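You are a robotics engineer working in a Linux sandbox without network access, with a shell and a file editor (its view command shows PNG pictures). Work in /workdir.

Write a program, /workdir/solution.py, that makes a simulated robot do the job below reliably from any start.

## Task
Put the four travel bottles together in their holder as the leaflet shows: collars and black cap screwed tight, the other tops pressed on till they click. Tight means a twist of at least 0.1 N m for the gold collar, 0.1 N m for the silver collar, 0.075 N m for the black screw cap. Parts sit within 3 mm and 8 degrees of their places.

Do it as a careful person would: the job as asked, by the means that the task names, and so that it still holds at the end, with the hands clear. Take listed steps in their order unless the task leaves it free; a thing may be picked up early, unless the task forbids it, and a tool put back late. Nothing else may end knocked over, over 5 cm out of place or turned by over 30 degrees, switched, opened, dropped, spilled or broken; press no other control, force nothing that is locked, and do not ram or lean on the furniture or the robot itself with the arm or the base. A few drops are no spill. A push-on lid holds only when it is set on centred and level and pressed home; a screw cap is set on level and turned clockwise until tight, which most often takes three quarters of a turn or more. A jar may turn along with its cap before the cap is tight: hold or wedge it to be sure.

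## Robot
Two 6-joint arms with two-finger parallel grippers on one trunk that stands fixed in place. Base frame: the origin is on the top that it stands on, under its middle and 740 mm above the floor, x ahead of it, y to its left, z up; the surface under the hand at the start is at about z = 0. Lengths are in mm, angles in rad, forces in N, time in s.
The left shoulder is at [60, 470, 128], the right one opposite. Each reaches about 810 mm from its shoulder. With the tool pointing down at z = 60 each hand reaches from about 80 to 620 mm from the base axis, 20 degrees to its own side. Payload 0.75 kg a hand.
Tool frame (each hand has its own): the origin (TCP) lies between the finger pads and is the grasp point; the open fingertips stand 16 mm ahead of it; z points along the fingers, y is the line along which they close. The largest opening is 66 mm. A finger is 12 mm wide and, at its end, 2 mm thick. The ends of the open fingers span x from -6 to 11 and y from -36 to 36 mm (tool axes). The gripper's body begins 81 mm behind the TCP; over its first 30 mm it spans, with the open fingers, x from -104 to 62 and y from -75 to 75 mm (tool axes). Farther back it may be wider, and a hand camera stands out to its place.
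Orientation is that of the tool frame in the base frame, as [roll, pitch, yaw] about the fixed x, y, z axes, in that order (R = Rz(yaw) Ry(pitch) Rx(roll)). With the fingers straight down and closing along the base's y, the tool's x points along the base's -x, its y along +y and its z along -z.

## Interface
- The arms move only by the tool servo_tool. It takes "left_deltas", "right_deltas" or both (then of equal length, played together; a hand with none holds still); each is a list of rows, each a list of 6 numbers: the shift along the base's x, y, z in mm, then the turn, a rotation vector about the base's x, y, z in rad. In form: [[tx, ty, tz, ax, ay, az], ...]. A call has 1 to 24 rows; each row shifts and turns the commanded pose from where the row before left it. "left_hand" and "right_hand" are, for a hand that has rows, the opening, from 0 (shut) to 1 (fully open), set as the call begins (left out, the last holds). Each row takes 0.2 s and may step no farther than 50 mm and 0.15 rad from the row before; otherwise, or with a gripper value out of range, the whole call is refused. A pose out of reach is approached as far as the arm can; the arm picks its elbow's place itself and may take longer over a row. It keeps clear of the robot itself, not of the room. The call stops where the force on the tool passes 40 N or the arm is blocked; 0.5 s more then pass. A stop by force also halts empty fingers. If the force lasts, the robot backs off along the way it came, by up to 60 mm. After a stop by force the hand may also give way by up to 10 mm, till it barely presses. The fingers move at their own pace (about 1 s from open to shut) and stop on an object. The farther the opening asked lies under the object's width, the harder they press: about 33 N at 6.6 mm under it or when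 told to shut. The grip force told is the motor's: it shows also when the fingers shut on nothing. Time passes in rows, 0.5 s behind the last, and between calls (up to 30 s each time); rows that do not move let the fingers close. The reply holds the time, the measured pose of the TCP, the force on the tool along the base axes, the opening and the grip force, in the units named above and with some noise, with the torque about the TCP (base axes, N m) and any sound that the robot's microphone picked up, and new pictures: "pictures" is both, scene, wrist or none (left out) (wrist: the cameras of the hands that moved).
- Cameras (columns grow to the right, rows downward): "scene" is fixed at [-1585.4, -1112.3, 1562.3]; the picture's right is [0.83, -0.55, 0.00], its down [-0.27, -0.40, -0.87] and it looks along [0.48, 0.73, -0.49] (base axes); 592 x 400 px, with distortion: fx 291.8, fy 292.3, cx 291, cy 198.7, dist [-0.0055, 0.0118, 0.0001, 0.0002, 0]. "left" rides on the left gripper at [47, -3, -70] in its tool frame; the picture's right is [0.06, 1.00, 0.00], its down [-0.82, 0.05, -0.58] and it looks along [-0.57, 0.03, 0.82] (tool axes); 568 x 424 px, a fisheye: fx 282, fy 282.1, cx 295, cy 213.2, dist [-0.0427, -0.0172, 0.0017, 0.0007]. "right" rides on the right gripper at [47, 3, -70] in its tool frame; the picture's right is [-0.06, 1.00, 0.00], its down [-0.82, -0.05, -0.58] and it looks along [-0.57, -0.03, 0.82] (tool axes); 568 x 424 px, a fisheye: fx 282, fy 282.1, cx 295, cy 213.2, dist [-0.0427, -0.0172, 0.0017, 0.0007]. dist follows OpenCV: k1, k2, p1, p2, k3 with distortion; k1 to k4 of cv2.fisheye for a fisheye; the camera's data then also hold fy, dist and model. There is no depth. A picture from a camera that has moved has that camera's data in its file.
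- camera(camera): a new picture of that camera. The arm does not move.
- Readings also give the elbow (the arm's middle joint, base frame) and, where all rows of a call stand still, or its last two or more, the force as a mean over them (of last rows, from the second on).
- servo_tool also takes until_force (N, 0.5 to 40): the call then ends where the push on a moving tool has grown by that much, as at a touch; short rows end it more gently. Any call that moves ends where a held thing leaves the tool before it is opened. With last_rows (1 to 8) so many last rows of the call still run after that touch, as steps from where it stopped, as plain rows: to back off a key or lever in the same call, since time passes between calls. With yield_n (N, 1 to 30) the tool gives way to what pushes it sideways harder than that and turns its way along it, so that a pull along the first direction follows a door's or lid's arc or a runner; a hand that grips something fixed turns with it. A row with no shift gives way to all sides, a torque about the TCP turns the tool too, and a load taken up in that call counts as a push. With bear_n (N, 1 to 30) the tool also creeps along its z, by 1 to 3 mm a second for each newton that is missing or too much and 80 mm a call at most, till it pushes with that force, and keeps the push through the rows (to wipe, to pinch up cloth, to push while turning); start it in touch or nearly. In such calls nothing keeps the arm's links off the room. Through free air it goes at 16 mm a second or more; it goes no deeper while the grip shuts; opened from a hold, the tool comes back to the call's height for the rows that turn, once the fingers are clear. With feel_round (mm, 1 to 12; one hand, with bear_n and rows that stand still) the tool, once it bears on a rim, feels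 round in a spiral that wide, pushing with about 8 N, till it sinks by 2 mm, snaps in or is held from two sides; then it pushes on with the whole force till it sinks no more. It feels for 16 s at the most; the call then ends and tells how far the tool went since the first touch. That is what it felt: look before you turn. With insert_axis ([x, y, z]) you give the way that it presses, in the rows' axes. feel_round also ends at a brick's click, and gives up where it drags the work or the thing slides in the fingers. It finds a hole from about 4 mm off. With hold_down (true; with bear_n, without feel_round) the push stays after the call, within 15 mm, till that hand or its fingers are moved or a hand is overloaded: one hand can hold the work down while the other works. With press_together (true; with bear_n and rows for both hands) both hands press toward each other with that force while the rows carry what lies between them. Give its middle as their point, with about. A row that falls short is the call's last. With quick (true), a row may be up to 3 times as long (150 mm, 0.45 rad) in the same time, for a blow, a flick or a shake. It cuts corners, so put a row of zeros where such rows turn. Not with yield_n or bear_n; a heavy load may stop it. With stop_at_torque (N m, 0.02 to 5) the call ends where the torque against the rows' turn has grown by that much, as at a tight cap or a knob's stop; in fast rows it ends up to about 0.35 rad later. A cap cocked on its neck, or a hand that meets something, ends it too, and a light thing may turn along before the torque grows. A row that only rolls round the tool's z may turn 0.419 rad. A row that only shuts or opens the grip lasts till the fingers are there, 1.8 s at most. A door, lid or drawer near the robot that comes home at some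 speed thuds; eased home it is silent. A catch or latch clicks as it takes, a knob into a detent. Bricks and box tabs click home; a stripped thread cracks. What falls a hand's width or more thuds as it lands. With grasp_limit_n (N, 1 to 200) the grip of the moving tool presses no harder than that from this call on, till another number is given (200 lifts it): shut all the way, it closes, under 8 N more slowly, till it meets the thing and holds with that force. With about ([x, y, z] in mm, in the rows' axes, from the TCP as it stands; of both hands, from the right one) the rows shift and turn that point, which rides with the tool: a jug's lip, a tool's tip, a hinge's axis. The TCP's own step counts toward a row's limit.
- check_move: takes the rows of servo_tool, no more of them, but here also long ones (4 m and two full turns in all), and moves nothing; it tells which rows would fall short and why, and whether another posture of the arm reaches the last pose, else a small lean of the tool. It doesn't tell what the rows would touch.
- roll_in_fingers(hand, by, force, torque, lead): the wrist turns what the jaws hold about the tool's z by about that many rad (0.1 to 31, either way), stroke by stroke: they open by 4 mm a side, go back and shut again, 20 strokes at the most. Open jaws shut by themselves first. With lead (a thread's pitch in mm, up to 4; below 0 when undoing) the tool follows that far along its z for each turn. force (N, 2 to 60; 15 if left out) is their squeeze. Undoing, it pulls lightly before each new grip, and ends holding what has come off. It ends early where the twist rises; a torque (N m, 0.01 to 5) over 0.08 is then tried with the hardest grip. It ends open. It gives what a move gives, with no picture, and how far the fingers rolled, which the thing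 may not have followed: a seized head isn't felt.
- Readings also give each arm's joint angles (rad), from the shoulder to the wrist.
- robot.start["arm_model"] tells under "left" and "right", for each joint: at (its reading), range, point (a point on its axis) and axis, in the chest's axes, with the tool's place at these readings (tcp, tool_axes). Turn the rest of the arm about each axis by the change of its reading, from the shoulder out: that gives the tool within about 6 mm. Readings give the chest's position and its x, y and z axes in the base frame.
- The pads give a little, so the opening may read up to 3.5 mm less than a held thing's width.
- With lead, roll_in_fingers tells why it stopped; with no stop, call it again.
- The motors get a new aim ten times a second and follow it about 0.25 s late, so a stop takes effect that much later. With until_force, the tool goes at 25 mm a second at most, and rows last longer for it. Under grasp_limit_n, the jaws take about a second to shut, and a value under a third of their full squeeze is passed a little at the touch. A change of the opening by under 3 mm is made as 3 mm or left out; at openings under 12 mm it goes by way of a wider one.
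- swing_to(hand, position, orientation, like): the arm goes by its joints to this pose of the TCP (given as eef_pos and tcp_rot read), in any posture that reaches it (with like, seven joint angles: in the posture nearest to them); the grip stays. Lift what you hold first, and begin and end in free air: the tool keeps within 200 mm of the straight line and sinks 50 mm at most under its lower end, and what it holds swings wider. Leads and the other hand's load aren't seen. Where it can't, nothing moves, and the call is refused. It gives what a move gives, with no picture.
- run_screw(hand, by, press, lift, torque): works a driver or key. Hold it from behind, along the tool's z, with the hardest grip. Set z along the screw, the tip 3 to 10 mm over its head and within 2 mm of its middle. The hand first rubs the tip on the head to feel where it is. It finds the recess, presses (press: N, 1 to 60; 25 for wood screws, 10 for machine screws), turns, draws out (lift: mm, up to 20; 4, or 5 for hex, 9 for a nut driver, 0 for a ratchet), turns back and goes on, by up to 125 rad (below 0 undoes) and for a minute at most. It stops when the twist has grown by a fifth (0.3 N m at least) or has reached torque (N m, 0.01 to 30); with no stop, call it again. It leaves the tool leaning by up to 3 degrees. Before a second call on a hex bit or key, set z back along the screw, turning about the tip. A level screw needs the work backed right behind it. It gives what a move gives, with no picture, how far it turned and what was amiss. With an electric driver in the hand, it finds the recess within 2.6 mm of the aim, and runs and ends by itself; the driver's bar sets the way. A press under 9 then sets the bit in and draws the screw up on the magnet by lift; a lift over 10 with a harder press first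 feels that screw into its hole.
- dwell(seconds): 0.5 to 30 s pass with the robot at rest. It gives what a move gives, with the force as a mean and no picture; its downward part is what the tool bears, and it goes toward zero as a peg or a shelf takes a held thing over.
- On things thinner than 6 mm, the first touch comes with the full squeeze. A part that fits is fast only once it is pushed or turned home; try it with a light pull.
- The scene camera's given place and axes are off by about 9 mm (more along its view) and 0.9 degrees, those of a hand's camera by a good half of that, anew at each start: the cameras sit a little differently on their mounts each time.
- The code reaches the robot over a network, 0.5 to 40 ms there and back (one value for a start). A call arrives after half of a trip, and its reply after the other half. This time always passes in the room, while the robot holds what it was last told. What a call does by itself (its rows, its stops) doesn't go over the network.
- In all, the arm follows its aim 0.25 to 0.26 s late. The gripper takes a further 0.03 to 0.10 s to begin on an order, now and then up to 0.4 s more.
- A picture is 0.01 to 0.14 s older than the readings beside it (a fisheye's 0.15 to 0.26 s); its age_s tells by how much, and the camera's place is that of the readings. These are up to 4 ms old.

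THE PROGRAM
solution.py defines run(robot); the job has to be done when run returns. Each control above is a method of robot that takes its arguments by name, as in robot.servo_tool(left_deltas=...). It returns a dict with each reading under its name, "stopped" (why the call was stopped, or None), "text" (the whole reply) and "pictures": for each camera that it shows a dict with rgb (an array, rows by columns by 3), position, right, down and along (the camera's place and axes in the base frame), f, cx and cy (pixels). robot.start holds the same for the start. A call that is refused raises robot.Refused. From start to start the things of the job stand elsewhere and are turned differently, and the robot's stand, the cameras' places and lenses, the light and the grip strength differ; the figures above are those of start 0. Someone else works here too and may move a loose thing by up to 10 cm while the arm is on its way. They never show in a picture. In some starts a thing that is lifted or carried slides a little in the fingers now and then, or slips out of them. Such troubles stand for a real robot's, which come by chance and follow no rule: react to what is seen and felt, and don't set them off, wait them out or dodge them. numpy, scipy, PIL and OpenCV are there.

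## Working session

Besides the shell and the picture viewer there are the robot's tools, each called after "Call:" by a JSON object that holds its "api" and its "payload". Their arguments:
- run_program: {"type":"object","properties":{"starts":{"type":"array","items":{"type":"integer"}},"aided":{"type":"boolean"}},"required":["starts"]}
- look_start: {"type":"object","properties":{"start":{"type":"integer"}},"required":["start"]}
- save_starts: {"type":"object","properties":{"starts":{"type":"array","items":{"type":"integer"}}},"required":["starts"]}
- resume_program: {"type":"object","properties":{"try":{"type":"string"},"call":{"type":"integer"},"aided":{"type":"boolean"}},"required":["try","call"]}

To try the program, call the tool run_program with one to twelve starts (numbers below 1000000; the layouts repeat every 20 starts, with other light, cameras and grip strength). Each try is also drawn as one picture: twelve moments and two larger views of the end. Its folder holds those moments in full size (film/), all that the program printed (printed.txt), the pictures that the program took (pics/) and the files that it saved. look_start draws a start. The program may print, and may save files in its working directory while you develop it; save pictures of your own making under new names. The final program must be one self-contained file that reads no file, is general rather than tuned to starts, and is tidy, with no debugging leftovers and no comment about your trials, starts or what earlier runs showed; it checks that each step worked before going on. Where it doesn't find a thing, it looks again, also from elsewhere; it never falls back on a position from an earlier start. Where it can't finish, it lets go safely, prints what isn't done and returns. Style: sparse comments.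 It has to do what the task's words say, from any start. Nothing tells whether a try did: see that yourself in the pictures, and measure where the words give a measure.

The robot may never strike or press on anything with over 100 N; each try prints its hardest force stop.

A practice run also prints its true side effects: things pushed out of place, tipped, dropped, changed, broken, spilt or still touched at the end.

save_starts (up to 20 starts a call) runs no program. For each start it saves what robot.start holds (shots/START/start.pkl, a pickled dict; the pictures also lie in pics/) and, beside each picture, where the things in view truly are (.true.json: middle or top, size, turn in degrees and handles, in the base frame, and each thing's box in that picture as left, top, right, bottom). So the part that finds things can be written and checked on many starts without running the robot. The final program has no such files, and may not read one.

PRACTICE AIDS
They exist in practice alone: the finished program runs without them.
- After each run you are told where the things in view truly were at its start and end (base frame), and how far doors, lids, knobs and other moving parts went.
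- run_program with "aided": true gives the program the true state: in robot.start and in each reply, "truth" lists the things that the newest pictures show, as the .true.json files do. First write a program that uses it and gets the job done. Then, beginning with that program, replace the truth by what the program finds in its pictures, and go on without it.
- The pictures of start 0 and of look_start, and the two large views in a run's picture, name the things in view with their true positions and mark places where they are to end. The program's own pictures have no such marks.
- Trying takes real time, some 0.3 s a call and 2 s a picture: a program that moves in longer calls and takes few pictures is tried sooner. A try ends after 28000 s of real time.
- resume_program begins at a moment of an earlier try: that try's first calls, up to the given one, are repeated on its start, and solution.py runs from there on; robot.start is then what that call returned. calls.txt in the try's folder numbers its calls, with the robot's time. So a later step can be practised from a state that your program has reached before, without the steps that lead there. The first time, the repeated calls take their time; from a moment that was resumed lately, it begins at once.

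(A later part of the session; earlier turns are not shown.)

```bash
cd /workdir && cat src/e_arm.py src/h_desk.py src/i_plan.py
```

```text
# ---------------------------------------------------------------- driving soft joints with friction

STIFFNESS = np.array([43., 265., 227., 10.4, 37., 10.4])
JITTER = np.array([2, 3, 4, 2.5, 3.5, 3.5]) / 1000
TICK = .00153


class Trouble(Exception):
    pass


class Blocked(Trouble):
    pass


class Lost(Trouble):
    def __init__(self, part, why='not where it was'):
        super().__init__(why)
        self.part = part


class Link:
    """The robot and its latest readings."""

    def __init__(self, robot):
        self.robot, self.reply, self.heard = robot, robot.start, ''

    def call(self, control, **arguments):
        try:
            self.reply = getattr(self.robot, control)(**arguments)
        except self.robot.Refused as refusal:
            raise Blocked(str(refusal))
        self.heard += ' '.join(line for line in self.reply['text'].splitlines() if line.startswith('heard'))
        return self.reply

    def joints(self, h):
        return np.delete(np.array(self.reply[h + '_joint angles'], float), 2)

    def opening(self, h):
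        return self.reply[h + '_opening']


def paced(length, top):
    """Shares of the way after each row: a brisk start and a gentle arrival, so that no joint overshoots."""
    start, end = (.3, .6), (.04, .12, .25, .45, .7)
    for n in range(1, 999):
        steps = np.full(n, top)
        steps[:2] = np.minimum(steps[:2], start[:n])
        steps[::-1][:5] = np.minimum(steps[::-1][:5], end[:n])
        if steps.sum() >= length:
            break
    return np.cumsum(steps) / steps.sum()


def in_rows(twist):
    return np.maximum(norm(twist[..., :3]) / 48, norm(twist[..., 3:]) / .145)


class Arm:
    """Joint-space control. The aim leads each joint by its sag and by its frictional play, both learnt on the way."""
    COMMAND, PLAY, SAG, REST = slice(0, 6), slice(6, 12), slice(12, 18), slice(18, 24)

    def __init__(self, link, h):
        self.link, self.h = link, h
        self.x = np.r_[np.zeros(6), 4.5, 11, 8.5, 2.5, 2.5, 4.5, 0, 3, 2.2, 20, 15, 0, np.zeros(6)] / 1000
        self.P = np.diag(np.r_[np.zeros(6), 1.5, 3, 3, 1.5, 1.5, 1.5, 0, .7, 1, 10, 12, 0, np.full(6, 2)] ** 2) / 1e6
        self.forget_aim()

    @property
    def q(self):
        return self.link.joints(self.h)

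    @property
    def play(self):
        return np.maximum(self.x[self.PLAY], .001)

    @property
    def bearing(self):
        return self.link.reply[self.h + '_ft_force'][2] > 11.5

    def sag(self, q):
        return self.x[self.SAG] * gravity_load(self.h, q) + self.x[self.REST]

    @property
    def lead(self):
        return self.aim - self.q + self.sag(self.q)

    def forget_aim(self):
        self.aim = self.q - self.sag(self.q)
        self.P[:6], self.P[:, :6] = 0, 0
        self.P[:6, :6] = spread(5, 1)

    def send(self, aims, still=1, opening=None, pictures='none', **options):
        """Plays the aims as rows; false if the robot broke off."""
        rows, last = [], fk(self.h, self.aim)
        for aim in aims:
            T = fk(self.h, aim)
            step = twist_to(last, T)
            n = int(in_rows(step) / 1.02) + 1
            rows += [(step / n).tolist()] * n
            last, self.aim = T, aim
        rows += [[0.] * 6] * still
        if opening is not None:
            options[self.h + '_hand'] = min(1., opening / STROKE)
        for k in range(0, len(rows), 24):
            reply = self.link.call('servo_tool', **{self.h + '_deltas': rows[k:k + 24]}, **options,
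                                   pictures=pictures if k + 24 >= len(rows) else 'none')
            if reply['stopped'] or 'as far as the arm can' in reply['text']:
                self.forget_aim()
                return False
        return True

    def follow(self, path, free=True, **options):
        """Takes the joints through `path`; `free` tells that nothing is touched on the way."""
        start, play = self.q, self.play
        lead, turned, aims = np.zeros(6), start, []
        for q in path:
            going = abs(q - turned) > .6 * TICK
            lead = np.where(going, np.sign(q - turned) * play, lead)
            turned = np.where(going, q, turned)
            aims.append(q - self.sag(q) + lead)
        if not self.send(aims, **options):
            return False
        if free and not self.bearing:
            self.learn(self.q - start, lead)
        return True

    def learn(self, moved, lead):
        kept = math.exp(-norm(moved) / .5 - .03)
        self.x[self.REST] *= kept
        self.P[self.REST] *= kept
        self.P[:, self.REST] *= kept
        self.P[self.REST, self.REST] += np.eye(6) * (1 - kept ** 2) * .002 ** 2
        slid = (abs(moved) > 1.5 * TICK) & (moved * lead > 0)
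        side = np.sign(np.where(slid, lead, self.lead))
        mixed = np.eye(6)
        mixed[3:, 3:] = fk(self.h, self.aim)[:3, :3]
        rates = np.linalg.solve(jacobian(self.h, self.aim), mixed)
        H = np.c_[rates, -np.diag(side), np.diag(gravity_load(self.h, self.q)), np.eye(6)]
        sigma = np.hypot(JITTER, .3 * self.play * ramp(norm(moved), .03, .3))
        sigma[~slid & (abs(self.lead) < self.play + JITTER)] = 1
        gain = self.P @ H.T @ np.linalg.inv(H @ self.P @ H.T + np.diag(sigma ** 2))
        step = gain @ (side * self.play - self.lead)
        self.P -= gain @ H @ self.P
        self.x[6:] += step[6:]
        self.aim = self.aim + rates @ step[:6]

    def run(self, postures, speed=1., **options):
        """Follows the line through the postures at `speed` times the longest row."""
        postures = np.array([self.q, *postures])
        poses = [fk(self.h, q) for q in postures]
        way = np.cumsum([0] + [in_rows(twist_to(a, b)) + 1e-6 for a, b in zip(poses, poses[1:])])
        at = paced(way[-1], speed) * way[-1]
        return self.follow(np.array([np.interp(at, way, column) for column in postures.T]).T, **options)
# ---------------------------------------------------------------- looking round with both hands

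# Tool stations for the right hand (mirrored for the left): x, y, z, heading, tilt.
NEAR = [(250, -110, 230, 25, 0), (300, -20, 210, 55, 15), (170, -60, 200, 0, 20), (140, -240, 220, 20, -12),
        (260, -380, 220, 0, -5)]
OUTER = [(400, -430, 220, -15, 0), (470, -300, 220, 0, 10), (400, -130, 220, 10, 0), (270, -350, 220, 60, -15),
         (110, -290, 240, -10, -15), (50, -230, 220, -50, -15)]
CHANGES = (0, 0, 0, 0, 0), (25, -30, 30, 25, 0), (-15, -20, -25, -20, 5), (0, 0, 50, 0, 0)
PARKED = (250, -480, 260, 0, 0)


def station(h, x, y, z, heading, tilt):
    return ik(h, pose(tool_axes(SIDE[h] * heading * DEG, tilt * DEG), [x, SIDE[h] * y, z]))


def strain(q):
    """How awkward a posture is."""
    wrist = .25 * q[3] ** 2 + ramp(q[4], .7, .15) + .04 * q[5] ** 2
    return wrist + 3 * ramp(slack(q), .25, 0) ** 2 + 10 * ramp(base_gap(q), 30, -10)


class Desk:
    """Both hands. Only one works at a time, while the other is parked."""

    def __init__(self, robot):
        self.link = Link(robot)
        self.sight = Sight(self.link)
        self.scene, self.parts = self.sight.scene, self.sight.parts
        self.room = Room(self.scene)
        self.hands = {h: Hand(self.link, h, self.sight, self.room) for h in HANDS}
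        self.active = 'left'

    def use(self, h):
        if h != self.active:
            self.hands[self.active].travel(station(self.active, *PARKED), STROKE)
            self.active = h
        return self.hands[h]

    def survey(self, stations, change=0):
        """A picture from each station with each hand, drawn back where the station has no room."""
        views = []
        for h in (OTHER[self.active], self.active):
            hand = self.use(h)
            for x, *rest in np.add(stations, CHANGES[change % len(CHANGES)]):
                postures = [station(h, x - back, *rest) for back in (0, 40, 80, 120)]
                q = next((q for q in postures if slack(q) > 0 and hand.gap_at(q, STROKE) > 5), None)
                if q is not None:
                    hand.travel(q, STROKE, look=True)
                    views.append(hand.view())
        return views

    def look_at(self, point, headings, distance=130., slopes=(35, 50, 20)):
        """Takes a camera that far from the point, looking along one of the headings; None if neither can get there."""
        best = 9., None, None
        for h in HANDS:
            for heading in headings:
                for k, slope in enumerate(slopes):
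                    for aside in (0, -20, 20):
                        sightline = tool_axes(heading, slope * DEG)[:, 2]
                        R = tool_axes(heading + aside * DEG, (slope - 25) * DEG)
                        tool = pose(R, point - distance * sightline - R @ self.scene.mount(h)[:3, 3])
                        q = ik(h, tool)
                        if slack(q) > .05 and base_gap(q) > 20:
                            cost = strain(q) + self.hands[h].qualms(q) + .4 * k + .015 * abs(aside) + .7 * (h != self.active)
                            q = self.scene.joints_for(h, tool) if cost < best[0] else None
                            if q is not None and self.hands[h].gap_at(q, STROKE) > 12:
                                best = cost, h, q
        if best[1]:
            hand = self.use(best[1])
            hand.travel(best[2], STROKE, look=True)
            return hand.view()
# ---------------------------------------------------------------- choosing grasps

SPINS = np.arange(0, 360, 15) * DEG
LEANS = sorted({sign * lean for lean in (0, 15, 30, 45, 52, 60, 75, 90, 110, 125, 140) for sign in (1, -1)})
SKEW = np.where(np.arange(len(SPINS)) % 6, np.inf, 0)
STAGING_AREAS = (180, 0), (380, 0), (260, -270), (260, 270)


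class Grip:
    """T is the part's pose in the tool; the fingers meet it that far up its axis, where it is that wide."""

    def __init__(self, R, at, depth, width, cost=0., aside=0., give=4.):
        self.T = pose(R, [aside, 0, depth] - at * R[:, 2])
        self.at, self.width, self.cost, self.give = at, width, cost, give

    def holds(self, opening, margin=0.):
        return -self.give - margin < opening - self.width < 2 + margin

    def clears(self, shape):
        """Whether the fingers keep off the wider pieces of the part."""
        wider = [solid for solid in shape.solids if solid.corners[:, 0].max() > self.width / 2 + .5]
        points = apply(inv(self.T), FINGER_POINTS + [0, self.width / 2, 0])
        return not wider or Shape(*wider).distance(points).min() > 2.5


class Step:
    """Where a part goes and how it is handled.

    seat: height of its lower end over the bottle's foot (a bottle's: over the table); rest: how far above that it
    comes to rest before it is fixed; gates: the heights above the seat at which it has to pass a rim;
    at, width, depth: where on the part, and how far along the tool's z, it is gripped;
    onto: the part that it is centred on.
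    """

    def __init__(self, name, bottle, seat, rest, gates, at, width, depth, onto=None, screwed=False):
        self.name, self.bottle, self.seat, self.rest, self.gates = name, bottle, seat, rest, gates
        self.onto, self.screwed = onto or bottle, screwed
        shape, self.grips = SHAPES[name], {}
        length = shape.high[2]
        for lean in LEANS:
            R = tool_axes(0, lean * DEG).T
            grips = [grip for grip in (Grip(R, at + up, depth, width, give=GIVE.get(name, 4)) for up in range(4)) if grip.clears(shape)]
            if grips:
                self.grips[lean] = grips[0]
            if name in POCKETS and abs(lean) > 40:
                across_corners = math.sqrt(2) * shape.corners[:, :2].sum(1).max()
                self.grips['faces', lean] = Grip(R, .55 * length - 4, 8, 2 * shape.high[0], 1 + SKEW)
                self.grips['corners', lean] = Grip(R, .55 * length - 4, 8, across_corners, 3 + np.roll(SKEW, 3))
            if name in HANGS and abs(lean) > 40:
                self.grips['tube', lean] = Grip(R, HANGS[name] / 2, 11.5, 2 * shape.solids[0].corners[:, 0].max(), 3.)
        for side in (1, -1) if name in ROLLING else ():
            self.grips['ends', side] = Grip(rot([side * math.pi / 2, 0, 0]), length / 2, depth, length, 2., give=8.)
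        self.pushes = [Grip(tool_axes(0, lean * DEG).T, length, 16, 6, aside=2.5) for lean in (0, 10, -10)]
        self.from_above = [self.grips[lean] for lean in (0, 15, -15) if lean in self.grips]
        self.pointed = name in HANGS


STEPS = [
    Step('spray bottle', None, 8, 0, [18], 69.5, 19.2, 11.5),
    Step('dropper bottle', None, 8, 0, [18], 63.5, 16.2, 11.5),
    Step('roller bottle', None, 8, 0, [18], 69.5, 14.2, 11.5),
    Step('dabber bottle', None, 8, 0, [18], 49.5, 16.2, 11.5),
    Step('spray pump', 'spray bottle', 12.5, 0, [61.5, 7.5], 71, 12.1, 10),
    Step('pipette', 'dropper bottle', 10.5, 0, [57.5], 67, 8.2, 10),
    Step('roller ball', 'roller bottle', 66, 2.5, [8], 14, 14, 12.5),
    Step('glass stopper', 'dabber bottle', 12, 1, [42, 8], 54, 17.3, 9),
    Step('gold collar', 'spray bottle', 65, 5, [33, 11], 10, 27.2, 11.5, screwed=True),
    Step('silver collar', 'dropper bottle', 59, 4.5, [25, 12], 8.5, 24, 10.5, screwed=True),
    Step('black screw cap', 'roller bottle', 64, 4.5, [25, 10], 18, 22, 10, screwed=True),
    Step('spray head', 'spray bottle', 91, 6, [7], 8.5, 14, 10.5, 'spray pump'),
    Step('red bulb', 'dropper bottle', 73, 2, [11], 17, 17.8, 11.5, 'pipette'),
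    Step('blue cap', 'spray bottle', 67, 2, [38, 12], 30, 33.7, 7)]
STEP_OF = {step.name: step for step in STEPS}


class Place:
    """A pose to put a part in, the cost of each grasp there, and the cost of the rest of the way.

    squared: the part fits there only in quarter turns about its axis.
    """

    def __init__(self, T, lift, costs, onward, squared=False):
        self.T, self.lift, self.costs, self.onward = T, lift, costs, onward
        self.turns = SKEW if squared else np.zeros(len(SPINS))


class Planner(Desk):
    due = None

    def base(self, step):
        return self.parts[step.bottle] if step.bottle else self.sight.holder

    def target(self, step):
        if step.bottle:
            bottle, mate = self.base(step).T, self.parts[step.onto]
            aside = apply(inv(bottle) @ mate.T, [0, 0, mate.height])[:2] if mate.on else (0, 0)
            return bottle @ pose(p=(*aside, step.seat))
        return self.base(step).T @ pose(p=(0, POCKETS[step.name][0], step.seat))

    def lift(self, part):
        """How far the part has to rise to come free."""
        return max(30, part.on.T[2, 3] + part.on.shape.high[2] - part.T[2, 3] + 10 if part.on else 0)

    def rating(self, h, part, tool, width, lift):
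        """The cost of working at this tool pose; infinite where it is out of reach or too tight."""
        if tool[2, 2] > -.4 or abs(tool[2, 1]) > .45 or slack(ik(h, tool)) < -.03:
            return np.inf
        gap = self.room.gap(tool, width + 8, [part], floor=6, limit=10)
        postures = [self.scene.joints_for(h, shifted(tool, z * UP)) for z in (0, lift)] if gap > -1 else [None]
        if min(map(slack, postures)) < .04 or self.room.arm_gap(h, postures[0]) < 10:
            return np.inf
        tilt = math.acos(min(1, -tool[2, 2]))
        tightness = 4 * ramp(gap, 7, 0) ** 2 + 8 * ramp(gap, 1, -1)
        posture = max(map(strain, postures)) + self.hands[h].qualms(postures[1])
        return posture + tightness + 6 * tool[2, 1] ** 2 + .5 * tilt + .6 * tilt ** 2

    def ratings(self, h, part, T, hold, width, lift):
        tools = T @ np.array([pose(rz(spin)) for spin in SPINS]) @ inv(hold)
        return np.array([self.rating(h, part, tool, width, lift) for tool in tools])

    def costs(self, step, T, lift):
        """For each hand, grip and spin: the cost of gripping the part where it has the pose T."""
        return np.array([[self.ratings(h, self.parts[step.name], T, grip.T, grip.width, lift) + grip.cost / 2
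                          for grip in step.grips.values()] for h in HANDS])

    def free_spots(self, part):
        grid = np.stack(np.meshgrid(np.arange(120, 480, 15), np.arange(-400, 401, 15), 15), -1).reshape(-1, 3)
        room = distance_to(grid, self.room.shapes([part]), 80)
        return [grid[np.argmin(norm(grid[:, :2] - area) + 12 * (80 - room)), :2] for area in STAGING_AREAS]

    def places(self, step):
        """The part's own place, if its step is due; then poses on the table from which it could be taken afresh."""
        part, own = self.parts[step.name], None
        if step is self.due:
            target, lift = self.target(step), step.gates[0] + 20
            own = Place(target, lift, self.costs(step, target, lift), 0., part.square)
            yield own
        stances = [(UPRIGHT, 0, 0)] if part.height < 3.45 * part.foot else []
        if part.height > .55 * part.width:
            stances += itertools.product([LYING], range(0, 360, 45), (0, 45)[:1 + part.square])
        spots = self.free_spots(part)
        for spot, (stance, yaw, roll) in itertools.product(spots, stances):
            T = part.resting(stance, spot, yaw * DEG, roll * DEG)
            costs = self.costs(step, T, 30)
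            onward = min((costs.min(2) + own.costs.min(2)).min(), 30) if own else 0
            toppled = stance == LYING and part.usual == UPRIGHT
            yield Place(T, 30, costs, 2.5 + onward + 4 * toppled + 2 * (roll > 0), part.square and toppled)
        for spot in spots if part.hand else ():
            yield Place(part.grounded(self.scene.placed(part)[0][:3, :3], spot), 30, None, 60.)

    def plan(self, step):
        """The hand, grip and spin to take the part with; None if there is no way."""
        part, best = self.parts[step.name], (np.inf,)
        start = self.costs(step, part.T, self.lift(part) + 3)
        start[HANDS.index(OTHER[self.active])] += .3
        for place in self.places(step):
            turns = [np.roll(place.turns, k) for k in range(len(SPINS))]
            total = start[..., None] + place.costs[..., None, :] + turns + place.onward
            best = min(best, (total.min(), *np.unravel_index(total.argmin(), total.shape)))
            if best[0] < 5.5 or np.isinf(start.min()):
                break
        if np.isfinite(best[0]):
            return HANDS[best[1]], list(step.grips.values())[best[2]], SPINS[best[3]]

    def destination(self, step, width, reluctance):
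        """Where to put the held part, given how it lies in the fingers: the place and the spin about its axis."""
        part, best = self.parts[step.name], (np.inf, None, None)
        for place in self.places(step):
            total = self.ratings(part.hand, part, place.T, part.T, width, place.lift) + place.turns
            total += place.onward or reluctance
            if total.min() < best[0]:
                best = total.min(), place, SPINS[total.argmin()]
            if best[0] < 5.5:
                break
        if np.isinf(best[0]):
            raise Trouble('nowhere to put it')
        return best[1:]

    def approach(self, step, grips, wound=False):
        """The hand, grip and spin for a part on its place, by the first grip that will do; if asked, wound back."""
        part = self.parts[step.name]
        for grip in grips:
            costs = np.array([self.ratings(h, part, part.T, grip.T, grip.width, 22) + .3 * (h != self.active)
                              for h in HANDS])
            if np.isfinite(costs.min()):
                i, k = np.unravel_index(costs.argmin(), costs.shape)
                h = HANDS[i]
                if wound:
                    k = min(np.nonzero(np.isfinite(costs[i]))[0], key=lambda n: SIDE[h] * self.scene.joints_for(
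                        h, part.T @ pose(rz(SPINS[n])) @ inv(grip.T))[5])
                return h, grip, SPINS[k]
        raise Trouble('no way to grip it')
```

```bash
cd /workdir && cat dev/tt.py dev/m_job.py; ls runs/033_start166; grep -n "" runs/033_start166/out.txt | tail -60 | cut -c1-220
```

```text
"""tt.py run from to name,name: truth trace"""
import sys; sys.path.insert(0,'/workdir/dev')
from sheet import calls
import numpy as np
run,a,b=sys.argv[1],int(sys.argv[2]),int(sys.argv[3]); names=sys.argv[4].split(',')
last=None
for i,(n,k,r) in enumerate(calls(run)):
    if not a<=i<=b: continue
    T={t['name']:t for t in r.get('truth') or []}
    s=' '.join('(%g %g z%g y%g t%g)'%(*T[n]['centre'][:2],T[n]['foot_top_z'][0],T[n]['yaw'],T[n]['tilt']) if n in T else '-' for n in names)
    h='left' if 'left_deltas' in k else 'right'
    hd=[l for l in r.get('text','').splitlines() if l.startswith('heard')]
    if (T and s!=last) or hd or len(sys.argv)>5: print(i,h[0],np.array(r.get(h+'_eef_pos',[])),np.round(r.get(h+'_ft_force',[])).astype(int),r.get(h+'_opening'),s if T else '',*hd)
    if T: last=s
def wrap(cls, name, before=None, after=None):
    f = getattr(cls, name)
    def g(s, *a, **k):
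        if before: before(s, *a)
        r = f(s, *a, **k)
        if after: after(s, r, *a)
        return r
    setattr(cls, name, g)
wrap(Sight, 'find', before=lambda s, p, *a: setattr(p, 'score', 0.))
wrap(Sight, 'try_poses', after=lambda s, r, p, *a: setattr(p, 'score', max(p.score, r[0])))
def key(step, g): return [k for k, v in step.grips.items() if v is g][0]
def est(d, p):
    T = d.scene.placed(p)[0]; return '[%.0f %.0f z%.0f tilt%.0f]' % (*apply(T, p.shape.centre)[:2], T[2, 3], np.degrees(np.arccos(np.clip(T[2, 2], -1, 1))))
def a_observe(d, r, view, *focus):
    note(d.scene, view, ','.join(p.name for p in focus))
    if focus and not all(r): log('    unseen', [p.name for p, k in zip(focus, r) if not k], [tr(p.name) for p, k in zip(focus, r) if not k])
    for p in focus:
        if p.hand:
            w = p.T[:3, 3] + d.grip.at * p.T[:3, 2] - (d.grip.T[:3, 3] + d.grip.at * d.grip.T[:3, 2]); a = np.degrees(norm(cross(p.T[:3, 2], d.grip.T[:3, 2])))
            t = REC.truth.get(p.name); T = d.scene.placed(p)[0]; e = np.degrees(np.arccos(np.clip(T[2, 2], -1, 1)))
            if norm(w) > 2.5 or a > 4 or t and abs(e - t['tilt']) > 3.5: log('    in hand off', w.round(1), '%.0fdeg' % a, est(d, p), tr(p.name))
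def a_peck(d, r, step, hand, goal, gate, ahead, across):
    m = hand.miss(goal(0), PAD)
    if not r: log('   peck', gate, (ahead, across), 'z %.1f' % -m[2], ft(hand), tr(step.name), tr(step.bottle))
def a_leave(d, r, step, hand):
    p = d.parts[step.name]; log('  left', 'FAST' if p.fast else '', apply(inv(d.target(step)), p.T[:3, 3]).round(1), tr(step.name), tr(step.bottle))
def a_stroke(d, r, step, hand):
    tw = d.parts[step.name].twists; log('  stroke', r, len(tw), '%.1frad' % d.parts[step.name].turned, 'med %.2f' % np.median(tw), 'max %.2f' % max(tw[:-2] or [0]), np.array(tw[-5:]), ft(hand))
wrap(Job, 'observe', after=a_observe); wrap(Job, 'peck', after=a_peck); wrap(Job, 'leave', after=a_leave); wrap(Job, 'stroke', after=a_stroke)
wrap(Job, 'take', before=lambda d, st, h, g, sp: log(st.name, 'take', h, key(st, g), est(d, d.parts[st.name]), tr(st.name)))
wrap(Job, 'set_down', after=lambda d, r, p, hand, T: log('  set down', est(d, p), tr(p.name)))
wrap(Job, 'press', after=lambda d, r, hand, *a: log('  press', r, ft(hand)))
wrap(Job, 'recover', before=lambda d, t: log('TROUBLE', repr(t), ft(d.hands[d.active])))
wrap(Job, 'seek', after=lambda d, r, p, *a: log('  found' if r else '  NOT found', p.name, '%.2f' % p.score, r and est(d, p), tr(p.name)))
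def a_again(d, r):
    log('restock', ['%s %s' % (n, tr(n)) for n, p in d.parts.items() if p.T is None or n in REC.truth and norm(p.middle - REC.truth[n]['centre']) > 16], est(d, d.parts[d.due.name]) if d.parts[d.due.name].T is not None else None, '%.2f' % d.parts[d.due.name].score, tr(d.due.name))
wrap(Job, 'take_stock_again', after=a_again)
wrap(Sight, 'is_there', after=lambda s, r, p, *a: r or log('  STALE', p.name, p.middle.round(), tr(p.name)))
wrap(Job, 'check_end', before=lambda d, p: log('  end?', p.T[:2, 2]), after=lambda d, r, p: log('  end:', p.T[:2, 2]))
wrap(Job, 'click', before=lambda d, st: log(st.name, 'click', est(d, d.parts[st.name]), tr(st.name)))
wrap(Job, 'straighten', before=lambda d, st: log(st.name, 'straighten', est(d, d.base(st)), tr(st.bottle)))
wrap(Job, 'tug', after=lambda d, r, st: log(st.name, 'tug', d.parts[st.name].fast, tr(st.name), tr(st.bottle)))
def a_stock(d, r):
    log('stock', d.sight.holder.T[:2, 3].round(), d.sight.leaflet.T is not None, ' '.join('%.0f' % (100 * p.score) for p in d.parts.values()))
    for n, p in d.parts.items():
        if p.T is None or n in REC.truth and norm(p.middle - REC.truth[n]['centre']) > 20: log('BAD STOCK', n, tr(n))
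wrap(Job, 'take_stock', after=a_stock)
wrap(Job, 'carry_out', after=lambda d, r, st: st is STEPS[-1] and log('ALL DONE'))
_co = Job.carry_out
def co(d, st):
    try: return _co(d, st)
    except Exception: log('FAILED', st.name); _tb.print_exc(file=_sys.stdout); raise
Job.carry_out = co
import os as _os
START = int(_os.getcwd().split('start')[-1]) if 'start' in _os.getcwd() else -1
run = harness(run)
calls.pkl
calls.txt
ctl.txt
film
film.png
looks.pkl
out.txt
pics
printed.txt
solution.py
118:[535 894s]     in hand off [ -1.6  -0.3 -12.4] 1deg [226 1 z117 tilt11] (224 5 z117 yaw97 tilt10)
119:[541 902s]    peck 7 (0, 1) z 16.8 F[ 0 -8 15] M[ 0.05 -0.45  0.06] op 12.2 32N (223 6 z117 yaw90 tilt11) (231 7 z26 yaw-171 tilt7)
120:[542 903s]     unseen ['gold collar', 'spray pump'] ['(225 6 z89 yaw-52 tilt8)', '(228 6 z39 yaw178 tilt8)']
121:[542 903s]     in hand off [ -1.4  -0.3 -12.6] 1deg [223 2 z118 tilt14] (221 6 z117 yaw90 tilt12)
122:[545 909s]    peck 7 (0, -1) z 17.8 F[ 1  3 18] M[-0.21 -0.36  0.08] op 12.2 33N (212 7 z117 yaw83 tilt13) (226 7 z26 yaw-177 tilt12)
123:[546 910s]     unseen ['gold collar', 'spray pump'] ['(220 8 z89 yaw-59 tilt11)', '(223 7 z40 yaw172 tilt11)']
124:[546 910s]     in hand off [ -1.3  -0.3 -12.7] 0deg [216 5 z118 tilt17] (214 8 z117 yaw84 tilt14)
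125:[550 917s]    peck 7 (2, 0) z 18.1 F[ 0  3 19] M[-0.1  -0.4   0.05] op 12.2 33N (208 11 z117 yaw76 tilt14) (223 7 z26 yaw176 tilt14)
126:[551 918s]     unseen ['gold collar', 'spray pump'] ['(214 11 z88 yaw-66 tilt16)', '(218 10 z40 yaw165 tilt16)']
127:[551 918s]     in hand off [ -1.3  -0.3 -12.7] 0deg [208 10 z118 tilt18] (207 13 z117 yaw76 tilt15)
128:[559 929s]    peck 7 (-2, 0) z 17.0 F[-2  0 15] M[-0.1 -0.4  0. ] op 12.2 34N (194 20 z115 yaw68 tilt16) (217 10 z25 yaw168 tilt24)
129:[560 930s]     unseen ['gold collar', 'spray pump'] ['(211 14 z87 yaw-76 tilt18)', '(216 12 z41 yaw156 tilt18)']
130:[560 930s]     in hand off [ -1.3  -0.3 -12.8] 0deg [205 15 z118 tilt21] (204 18 z116 yaw68 tilt17)
131:[570 944s] TROUBLE Trouble('will not go in') F[ -4 -21  -3] M[ 0.16  0.1  -0.01] op 11.2 33N
132:[572 956s]     unseen ['spray bottle', 'gold collar', 'spray pump'] ['(213 -1 z32 yaw40 tilt18)', '(209 9 z93 yaw161 tilt18)', '(211 5 z47 yaw29 tilt19)']
133:[572 956s]     in hand off [ -1.2  -0.3 -12.9] 0deg [208 13 z125 tilt24] (206 18 z123 yaw-61 tilt23)
134:[573 958s]     unseen ['gold collar', 'spray pump'] ['(205 13 z86 yaw160 tilt20)', '(208 8 z41 yaw28 tilt20)']
135:[573 958s]     in hand off [ -1.2  -0.3 -13. ] 0deg [204 17 z118 tilt24] (201 21 z115 yaw-61 tilt23)
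136:[581 969s]    peck 7 (0, 0) z 16.3 F[ 1  1 12] M[ 0.05 -0.23  0.02] op 11.2 33N (189 -3 z114 yaw-55 tilt15) (202 -8 z22 yaw43 tilt13)
137:[582 970s]     unseen ['spray pump'] ['(199 -7 z37 yaw32 tilt13)']
138:[582 970s]     in hand off [ -1.1  -0.3 -13.1] 1deg [192 -7 z116 tilt20] (189 -4 z114 yaw-55 tilt15)
139:[586 977s]    peck 7 (0, 0) z 10.3 F[ 0  4 13] M[-0.21 -0.06  0.02] op 11.2 33N (188 -5 z115 yaw-46 tilt12) (196 -12 z24 yaw50 tilt10)
140:[587 978s]     unseen ['spray bottle', 'gold collar', 'spray pump'] ['(195 -14 z24 yaw50 tilt10)', '(191 -10 z87 yaw169 tilt10)', '(193 -11 z37 yaw39 tilt10)']
141:[587 978s]     in hand off [ -1.1  -0.3 -13.3] 1deg [190 -10 z116 tilt14] (188 -6 z115 yaw-46 tilt13)
142:[589 980s]    peck 7 (1, 0) z 10.8 F[ 0  4 13] M[-0.22 -0.09  0.02] op 11.2 33N (187 -6 z115 yaw-46 tilt13) (195 -13 z23 yaw50 tilt10)
143:[590 982s]     unseen ['spray bottle', 'gold collar', 'spray pump'] ['(195 -13 z24 yaw50 tilt10)', '(191 -9 z87 yaw170 tilt10)', '(193 -11 z37 yaw39 tilt10)']
144:[590 982s]     in hand off [ -1.   -0.3 -13.4] 1deg [190 -9 z117 tilt13] (188 -5 z115 yaw-46 tilt12)
145:[597 990s]    peck 7 (-1, 0) z 10.9 F[-2 -1 11] M[-0.28  0.09 -0.09] op 11.2 33N (189 -4 z115 yaw-46 tilt13) (196 -12 z24 yaw49 tilt10)
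146:[598 992s]     unseen ['spray bottle', 'spray pump'] ['(196 -13 z24 yaw49 tilt9)', '(194 -11 z37 yaw38 tilt9)']
147:[598 992s]     in hand off [ -1.   -0.3 -13.5] 1deg [192 -9 z117 tilt14] (189 -6 z115 yaw-46 tilt13)
148:[603 998s]    peck 7 (0, 1) z 9.5 F[-2 -2 11] M[-0.26 -0.16  0.  ] op 11.2 33N (186 -7 z115 yaw-45 tilt12) (194 -14 z23 yaw50 tilt10)
149:[604 999s]     unseen ['spray pump'] ['(192 -11 z37 yaw38 tilt10)']
150:[604 999s]     in hand off [ -0.9  -0.3 -13.5] 1deg [189 -10 z116 tilt14] (187 -6 z115 yaw-45 tilt13)
151:[610 1006s] TROUBLE Trouble('will not go in') F[ 1  2 -6] M[ 0.11 -0.03  0.03] op 11.2 33N
152:[610 1006s] TROUBLE Trouble('nowhere to put it') F[ 1  2 -6] M[ 0.11 -0.03  0.03] op 11.2 33N
153:[610 1006s] TROUBLE Trouble('nowhere to put it') F[ 1  2 -6] M[ 0.11 -0.03  0.03] op 11.2 33N
154:[610 1006s] TROUBLE Trouble('nowhere to put it') F[ 1  2 -6] M[ 0.11 -0.03  0.03] op 11.2 33N
155:[610 1006s] TROUBLE Trouble('nowhere to put it') F[ 1  2 -6] M[ 0.11 -0.03  0.03] op 11.2 33N
156:[610 1006s] TROUBLE Trouble('nowhere to put it') F[ 1  2 -6] M[ 0.11 -0.03  0.03] op 11.2 33N
157:[610 1006s] FAILED spray head
158:Traceback (most recent call last):
159:  File "solution.py", line 2274, in co
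160:    try: return _co(d, st)
161:                ~~~^^^^^^^
162:  File "solution.py", line 2228, in g
163:    r = f(s, *a, **k)
164:  File "solution.py", line 2118, in carry_out
165:    self.deliver(STEP_OF[held.name])
166:    ~~~~~~~~~~~~^^^^^^^^^^^^^^^^^^^^
167:  File "solution.py", line 2020, in deliver
168:    place, spin = self.destination(step, self.grip.width, 8 * (part.tries + unsure))
169:                  ~~~~~~~~~~~~~~~~^^^^^^^^^^^^^^^^^^^^^^^^^^^^^^^^^^^^^^^^^^^^^^^^^^
170:  File "solution.py", line 1663, in destination
171:    raise Trouble('nowhere to put it')
172:<run_path>.Trouble: nowhere to put it
173:Stopped (nowhere to put it). Not in place: spray head, red bulb, blue cap
174:[610 1006s] TROUBLE Trouble('nowhere to put it') F[ 1  2 -6] M[ 0.11 -0.03  0.03] op 11.2 33N
175:[610 1006s] TROUBLE Trouble('nowhere to put it') F[ 1  2 -6] M[ 0.11 -0.03  0.03] op 11.2 33N
176:[610 1006s] TROUBLE Trouble('nowhere to put it') F[ 1  2 -6] M[ 0.11 -0.03  0.03] op 11.2 33N
177:cpu 67.097733245
```

```bash
cd /workdir && sed -n 95,117p runs/033_start166/out.txt | cut -c1-230; python dev/tt.py 033_start166 490 510 'spray head,spray pump,spray bottle' all; grep -nE "^\[?(49[5-9]|50[0-8])" runs/033_start166/ctl.txt | cut -c1-300; head -3 runs/033_start166/ctl.txt
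```

```text
[492 812s] spray head take right 15 [293 -99 z-0 tilt0] (292 -94 z0 yaw-52 tilt0)
[494 821s]     unseen ['spray bottle', 'gold collar', 'spray pump'] ['(239 10 z8 yaw-90 tilt0)', '(239 10 z73 yaw29 tilt0)', '(239 10 z20 yaw-101 tilt0)']
[495 823s]     unseen ['spray bottle', 'gold collar', 'spray pump'] ['(239 10 z8 yaw-90 tilt0)', '(239 10 z73 yaw29 tilt0)', '(239 10 z20 yaw-101 tilt0)']
[501 837s]     unseen ['spray pump'] ['(239 10 z20 yaw-101 tilt0)']
[504 840s] TROUBLE Trouble('will not go in') F[-1  0 -5] M[ 0.05 -0.05 -0.11] op 13.1 33N
   STOP 505 servo_tool stopped in row 22 (right hand): the force on the tool passed its limit at 48 N (the readings are from after the stop); the commanded pose is now the measured one
   TEXT 505 heard: snap
[505 846s] TROUBLE Blocked('stopped on the way') F[ -3 -13  -2] M[0.15 0.04 0.05] op 12.2 33N
[508 855s]     unseen ['gold collar', 'spray pump'] ['(237 12 z105 yaw-25 tilt2)', '(237 13 z52 yaw-155 tilt2)']
[508 855s]     in hand off [ -1.8  -0.4 -12.2] 1deg [241 8 z131 tilt1] (239 12 z131 yaw128 tilt4)
[509 857s]     unseen ['gold collar', 'spray pump'] ['(237 12 z91 yaw-32 tilt0)', '(237 12 z38 yaw-162 tilt0)']
[509 857s]     in hand off [ -1.6  -0.3 -12.3] 1deg [238 8 z117 tilt4] (237 12 z116 yaw119 tilt4)
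[513 863s]    peck 7 (0, 0) z 17.7 F[ 0 -2 11] M[-0.1  -0.35  0.1 ] op 12.2 33N (236 10 z116 yaw114 tilt6) (236 10 z26 yaw-155 tilt1)
[514 864s]     unseen ['gold collar', 'spray pump'] ['(235 10 z91 yaw-36 tilt1)', '(236 10 z38 yaw-166 tilt1)']
[514 864s]     in hand off [ -1.6  -0.3 -12.3] 1deg [237 5 z117 tilt6] (235 9 z116 yaw114 tilt6)
[521 874s]    peck 7 (0, 0) z 17.7 F[ 0 -2 13] M[-0.24 -0.37  0.06] op 12.2 33N (234 8 z116 yaw109 tilt7) (236 9 z26 yaw-158 tilt2)
[522 875s]     unseen ['gold collar', 'spray pump'] ['(235 8 z91 yaw-39 tilt2)', '(235 8 z38 yaw-169 tilt2)']
[522 875s]     in hand off [ -1.6  -0.4 -12.4] 1deg [236 4 z117 tilt7] (234 7 z117 yaw109 tilt6)
[528 884s]    peck 7 (1, 0) z 18.1 F[ 3  8 14] M[-0.37 -0.27  0.1 ] op 12.2 32N (231 6 z117 yaw104 tilt8) (235 8 z26 yaw-162 tilt4)
[529 885s]     unseen ['gold collar', 'spray pump'] ['(231 6 z90 yaw-43 tilt5)', '(233 7 z38 yaw-173 tilt5)']
[529 885s]     in hand off [ -1.6  -0.4 -12.4] 1deg [231 2 z118 tilt9] (229 5 z117 yaw104 tilt8)
[534 892s]    peck 7 (-1, 0) z 17.3 F[ 2  5 15] M[-0.2  -0.37 -0.06] op 12.2 33N (224 4 z117 yaw97 tilt10) (232 6 z26 yaw-166 tilt7)
[535 894s]     unseen ['gold collar', 'spray pump'] ['(228 6 z90 yaw-47 tilt7)', '(230 6 z39 yaw-177 tilt7)']
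490 r [ 235.5 -114.9  100.4] [-2 -3  1] 20.3 (292 -94 z0 y-52 t0) (239 10 z20 y-101 t0) (239 10 z8 y-90 t0)
491 r [ 235.8 -114.   100.2] [-1  1  0] 66.1 (292 -94 z0 y-52 t0) (239 10 z20 y-101 t0) (239 10 z8 y-90 t0)
492 r [ 235.3 -114.2  134.4] [ 2 -1 -6] 66.1 (292 -94 z0 y-52 t0) (239 10 z20 y-101 t0) (239 10 z8 y-90 t0)
493 r [286.9 -94.4 160.7] [ -8 -10  -3] 32.0 (292 -94 z0 y-52 t0) (239 10 z20 y-101 t0) (239 10 z8 y-90 t0)
494 r [293.7 -92.7  55.6] [0 1 5] 32.0 (292 -94 z0 y-52 t0) (239 10 z20 y-101 t0) (239 10 z8 y-90 t0)
495 r [294.7 -92.8  39.6] [0 1 3] 32.0 (292 -94 z0 y-52 t0) (239 10 z20 y-101 t0) (239 10 z8 y-90 t0)
496 r [295.  -92.1  26.2] [1 1 3] 32.0 (292 -94 z0 y-52 t0) (239 10 z20 y-101 t0) (239 10 z8 y-90 t0)
497 r [294.6 -92.7  25.4] [-3 -4  3] 13.1 (292 -94 z0 y-52 t0) (239 10 z20 y-101 t0) (239 10 z8 y-90 t0)
498 r [293.5 -93.7  53.4] [ 2  3 -5] 13.1 (292 -95 z28 y-52 t0) (239 10 z20 y-101 t0) (239 10 z8 y-90 t0)
499 r [238.9   3.6 158.2] [5 9 0] 13.1 (241 10 z137 y-172 t1) (239 10 z20 y-101 t0) (239 10 z8 y-90 t0)
500 r [238.4   3.9 144. ] [0 2 4] 13.1 (240 11 z123 y-172 t0) (239 10 z20 y-101 t0) (239 10 z8 y-90 t0)
501 r [238.4   4.1 130. ] [1 1 4] 13.1 (240 11 z109 y-172 t0) (239 10 z20 y-101 t0) (239 10 z8 y-90 t0)
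502 r [239.    5.  125.7] [2 1 8] 13.1 (240 12 z105 y-172 t1) (240 11 z20 y-101 t1) (240 11 z8 y-90 t1)
503 r [239.9   7.3 125.7] [2 5 9] 13.1 (240 15 z105 y-172 t1) (240 13 z20 y-101 t3) (240 12 z8 y-90 t3)
504 r [238.7   7.2 135.9] [-1  0 -5] 13.1 (240 14 z115 y-172 t1) (240 12 z30 y-101 t3) (240 12 z18 y-90 t3)
505 r [120.8  77.6 108.6] [ -3 -13  -2] 12.2 (117 81 z91 y-97 t2) (118 82 z12 y-20 t2) (118 82 z0 y-9 t2) heard: snap
506 r [121.2  79.  132. ] [ 1  1 -6] 12.2 (118 82 z114 y-98 t1) (118 83 z35 y-21 t1) (119 84 z23 y-10 t1)
507 r [234.3   4.7 154.1] [ 3  9 -2] 12.2 (238 11 z147 y127 t4) (236 12 z68 y-155 t3) (235 12 z56 y-144 t3)
508 r [235.2   5.1 137.4] [0 2 3] 12.2 (239 12 z131 y128 t4) (237 13 z52 y-155 t2) (236 13 z40 y-144 t2)
509 r [233.8   4.4 121.1] [ 2  5 13] 12.2 (237 12 z116 y119 t4) (237 12 z38 y-162 t0) (236 12 z26 y-151 t0)
510 r [2.285e+02 2.000e-01 1.210e+02] [ 4 14  2] 12.2 (231 8 z117 y114 t5) (234 9 z38 y-166 t4) (235 10 z26 y-155 t4)
241:495 r 3 1 mv [ -3  26  11   3 -31 -14] err [ 1 -1  4  1 -7 -2] mm [-0.2  0.4 -0.5] lead [-6 11  4  1  3 -2] play [ 4.6 10.2  6.9  1.6  2.3  4. ]
242:496 r 3 1 mv [  0  23  10   0 -29  -6] err [ 0  0  3  3 -6 -1] mm [-0.1  0.5 -0.7] lead [ 0 10  4 -3  3 -3] play [ 4.6 10.2  6.9  1.6  2.2  4. ]
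243:498 r 4 0 mv [  0 -46 -30  -6  74  18] err [ 0  4 -2  3  3  1] mm [-0.6  0.1 -1.2] lead [  0 -14  -5  -4  -1   3] play [ 4.6 10.2  6.9  1.6  2.2  4. ]
244:500 r 27 1 mv [ 314 -148  -95 -266 -195 2502] err [ 2  2 -1 -3  0 -2] mm [-0.4  0.6 -0.4] lead [ 3  8  7  0  0 -2] play [ 4.6 10.2  6.9  1.5  2.2  4. ]
245:501 r 3 0 mv [  0  10  31   0 -40   7] err [ 0 -1  6  0 -9 -6] mm [ 0.   0.  -1.3] lead [ 0 11  0  0  7 10] play [ 4.6 10.2  6.9  1.5  2.2  4. ]
246:502 r 2 0 mv [  0   8   9  -1 -12   7] err [ 0 -3 -4  1 -2 -1] mm [0.4 1.4 2.6] lead [ 0 13 10 -2  0  5] play [ 4.6 10.2  6.9  1.5  2.2  4. ]
247:503 r 2 0 mv [ 0  2  6  0 -8  0] err [ 0 -2 -2  2 -8  0] mm [0.4 2.  2.2] lead [ 0 12  9 -2  6  0] play [ 4.6 10.2  6.9  1.5  2.2  4. ]
248:504 r 3 0 mv [  0 -12 -35   1  47  -3] err [ 0  8  1  4  0 -1] mm [-0.8  0.1 -4.5] lead [  0 -18  -8  -2   3  -3] play [ 4.6 10.2  6.9  1.5  2.2  4. ]
249:505 r 22 1 mv [  137   303  -186   318    82 -1552] err [ -3 -72 -67  17  54  15] mm [ 0.2 11.2 60.5] lead [0 0 0 0 0 0] play [ 4.6 10.2  6.9  1.5  2.2  4. ]
250:506 r 4 0 mv [  0 -16 -73 -10  82  35] err [ 0 14 -3  3 -1  3] mm [-0.3  1.1 -6.5] lead [  0 -24  -4  -5   4   1] play [ 4.6 10.2  6.9  1.5  2.2  4. ]
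251:508 r 27 1 mv [ -63 -155  181 -516   -4 2387] err [  2   5   7  -2 -14   4] mm [-0.5  1.4 -4.2] lead [-5  4  7 -2 -2  4] play [ 4.6 10.2  6.9  1.5  2.2  4. ]
1 l 13 1 mv [-947 -768  640    0  105 -938] err [ 8 -7  4 -3 -4  8] mm [-0.6 -0.9  0.1] lead [ -5 -10   9   1   3  -5] play [ 4.5 10.8  8.6  2.5  2.5  4.5]
2 r 8 1 mv [ 146 -279  360   -3 -101 -281] err [-1  0  9 -2 -8 -1] mm [ 0.7 -0.5 -2.4] lead [  5 -12   8  -2  -2  -5] play [ 4.5 11.2  8.4  2.5  2.5  4.5]
3 r 9 1 mv [  10  188 -191  -34 -257 -510] err [  2   7 -12  -4  11   5] mm [0.3 0.5 0.4] lead [ 5 10 -4 -1 -5 -6] play [4.6 9.8 6.6 1.9 2.4 4.5]
```

```bash
cd /workdir && cat dev/at.py; cat /tmp/h.py; cat dev/state.py | head -60
```

```text
"""at_step(L, run, k): a Job in the state noted just before step k's first take"""
import sys, re, pickle, glob; sys.path.insert(0,'/workdir/dev')
from replay import *
from sheet import calls
import functools
@functools.lru_cache(2)
def data(run):
    N=[]; f=open(f'/workdir/runs/{run}/looks.pkl','rb')
    while True:
        try: N.append(pickle.load(f))
        except Exception: break
    return N,calls(run),open(f'/workdir/runs/{run}/out.txt').read()
def at_call(L,run,i,k):
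    N,C,t=data(run); job=L.Job(Tape(run,0)); n=[n for n in N if n[0]<=i][-1]; sc=job.scene
    sc.x,sc.seen_from=n[3].copy(),dict(n[4])
    for b,(T,h) in zip(sc.bodies,n[5]): b.T,b.hand=T,h
    job.link.reply=[c[2] for c in C[:i+1] if 'time_s' in c[2]][-1]; job.active=n[1]
    job.room.background=[(L.BACKGROUND,L.pose(p=job.sight.holder.T[:3,3]))]
    for j,st in enumerate(L.STEPS):
        p=job.parts[st.name]; p.on=job.base(st) if j<k else job.sight.rack if st.name in L.HANGS and p.T is not None and p.T[2,2]>.9 else None
    job.due=L.STEPS[k]
    return job
def at_step(L,run,k):
    m=re.search(r'\[(\d+) \d+s\] '+L.STEPS[k].name+' take',data(run)[2])
    if not m: return None
    job=at_call(L,run,int(m.group(1)),k)
    return None if any(p.T is None or p.hand for p in job.parts.values()) else job
def with_views(L,run,lo,hi,k):
    job=at_call(L,run,hi,k); C=data(run)[1]; V=[]; last=job.link.reply
    job.scene.P=pickle.load(open('/tmp/st_031_start106_s4.pkl','rb'))['memo'][1]
    for i in range(lo,hi+1):
        if 'time_s' in C[i][2]: job.link.reply=C[i][2]
        for h,p in C[i][2].get('pictures',{}).items(): v=job.scene.view(h,p); v.idx=i; V.append(v)
    job.link.reply=last
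    return job,V
import sys; sys.path.insert(0,'/workdir/dev')
from replay import *
import os, cv2
run=sys.argv[1]; stop=int(sys.argv[2]); name=sys.argv[3]; at=np.array(eval(sys.argv[4]),float)
src=open(f'/workdir/runs/{run}/solution.py').read()
d=f'/tmp/rl/{run}'; os.makedirs(d,exist_ok=True); os.chdir(d)
src=src.replace("_pk.dump((name, k, r), s.f); s.f.flush()","pass"); open('m2.py','w').write(src)
L=module(d+'/m2.py'); out=sys.stdout
V=[]; f=L.Scene.view
def view(s,h,p):
    v=f(s,h,p); V.append(v); return v
L.Scene.view=view
job=replay(L,run,stop); sys.stdout=out
st=dict(memo=job.scene.memo(),reply=job.link.reply,active=job.active,on={n:p.on and p.on.name for n,p in job.parts.items()},background=job.room.background[0][1],
  views=[dict(v.__dict__,lens=v.lens.__dict__) for v in V])
pickle.dump(st,open(f'/tmp/st_{run}_{stop}.pkl','wb'))
"""state.py run call: replays a fault run to that call and pickles the scene state"""
import sys, os, pickle
sys.path.insert(0,'/workdir/dev')
from replay import *
def state(run, stop):
    src=open(f'/workdir/runs/{run}/solution.py').read()
    d=f'/tmp/rl/{run}'; os.makedirs(d,exist_ok=True); os.chdir(d)
    src=src.replace("_pk.dump((name, k, r), s.f); s.f.flush()","pass"); open('m2.py','w').write(src)
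    L=module(d+'/m2.py'); out=sys.stdout
    job=replay(L,run,stop); sys.stdout=out
    st=dict(memo=job.scene.memo(),reply=job.link.reply,active=job.active,on={n:p.on and p.on.name for n,p in job.parts.items()},background=job.room.background[0][1])
    pickle.dump(st,open(f'/tmp/st_{run}_{stop}.pkl','wb'))
def load(L, run, stop):
    st=pickle.load(open(f'/tmp/st_{run}_{stop}.pkl','rb')); job=L.Job(Tape(run,0))
    job.scene.restore(st['memo']); job.link.reply=st['reply']; job.active=st['active']; B={b.name:b for b in job.scene.bodies}
    for n,o in st['on'].items(): job.parts[n].on=o and B[o]
    job.room.background=[(L.BACKGROUND,st['background'])]
    return job
if __name__=='__main__': state(sys.argv[1],int(sys.argv[2]))
def views(L, run, stop):
    out=[]
    for d in pickle.load(open(f'/tmp/st_{run}_{stop}.pkl','rb'))['views']:
        v=L.View.__new__(L.View); v.__dict__.update(d); v.lens=L.Lens.__new__(L.Lens); v.lens.__dict__.update(d['lens']); out.append(v)
    return out
```

```bash
cd /workdir && ls runs | grep -E "start(146|6|26|66|86|106)$"; for r in $(ls runs | grep -E "start146$"); do echo $r; grep -n "spray head" runs/$r/out.txt | cut -c1-200 | head; done; cat /tmp/hm.py
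```

```text
007_start6
016_start6
017_start6
018_start26
021_start66
028_start86
031_start106
032_start146
032_start146
101:[636 1252s] spray head take right 15 [293 -100 z-0 tilt0] (292 -94 z0 yaw-52 tilt0)
107:[652 1284s] spray head click [243 5 z106 tilt1] (244 15 z96 yaw176 tilt55)
108:[653 1287s]     unseen ['spray pump', 'spray head'] ['(240 10 z20 yaw-69 tilt0)', '(244 15 z96 yaw176 tilt55)']
109:[654 1289s]     unseen ['spray pump', 'spray head'] ['(240 10 z20 yaw-69 tilt0)', '(244 15 z96 yaw176 tilt55)']
110:[654 1289s] spray head take right 0 [243 5 z106 tilt1] (244 15 z96 yaw176 tilt55)
111:[655 1290s]     unseen ['spray pump', 'spray head'] ['(240 10 z20 yaw-69 tilt0)', '(244 15 z96 yaw176 tilt55)']
112:[656 1292s]     unseen ['spray pump', 'spray head'] ['(240 10 z20 yaw-69 tilt0)', '(244 15 z96 yaw176 tilt55)']
115:[668 1309s] spray head take right 0 [242 5 z105 tilt0] (242 15 z96 yaw-162 tilt52)
116:[669 1312s]     unseen ['spray pump', 'spray head'] ['(241 10 z20 yaw-69 tilt0)', '(242 15 z96 yaw-162 tilt52)']
117:[670 1313s]     unseen ['spray pump', 'spray head'] ['(241 10 z20 yaw-69 tilt0)', '(242 15 z96 yaw-162 tilt52)']
import sys,re,glob; sys.path.insert(0,'/workdir/dev')
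from rp import *
name,onto,top=sys.argv[2],sys.argv[3],float(sys.argv[4])
for d in sorted(glob.glob('/workdir/runs/'+sys.argv[1]+'_*')):
    run=d.split('/')[-1]; t=open(d+'/out.txt').read()
    if name+' take' not in t: continue
    t=t[t.index(name+' take'):]; m=re.search(r'\[(\d+) \d+s\]   press (\w+).*?\[(\d+) \d+s\]   left[^\n]*?(\(.*?\))',t,re.S)
    if not m: continue
    a=int(m.group(1)); C=calls(run); link=Link(Fake(C[0][2])); sg=Sight(link); sc=sg.scene
    L=[L for L in looks(run) if L[0]<=a and sg.scene.bodies and L[5][[b.name for b in sc.bodies].index(name)][1]][-1]
    set_state(sc,L); p,o=sg.parts[name],sg.parts[onto]; s=''
    for i in range(L[0],a+1):
        link.reply=C[i][2]; w=sc.placed(p)[0][:3,3]-apply(o.T,[0,0,top]); s+=' [%.1f %.1f %.1f]'%tuple(w)
    print(run,m.group(2),m.group(4),s)
```

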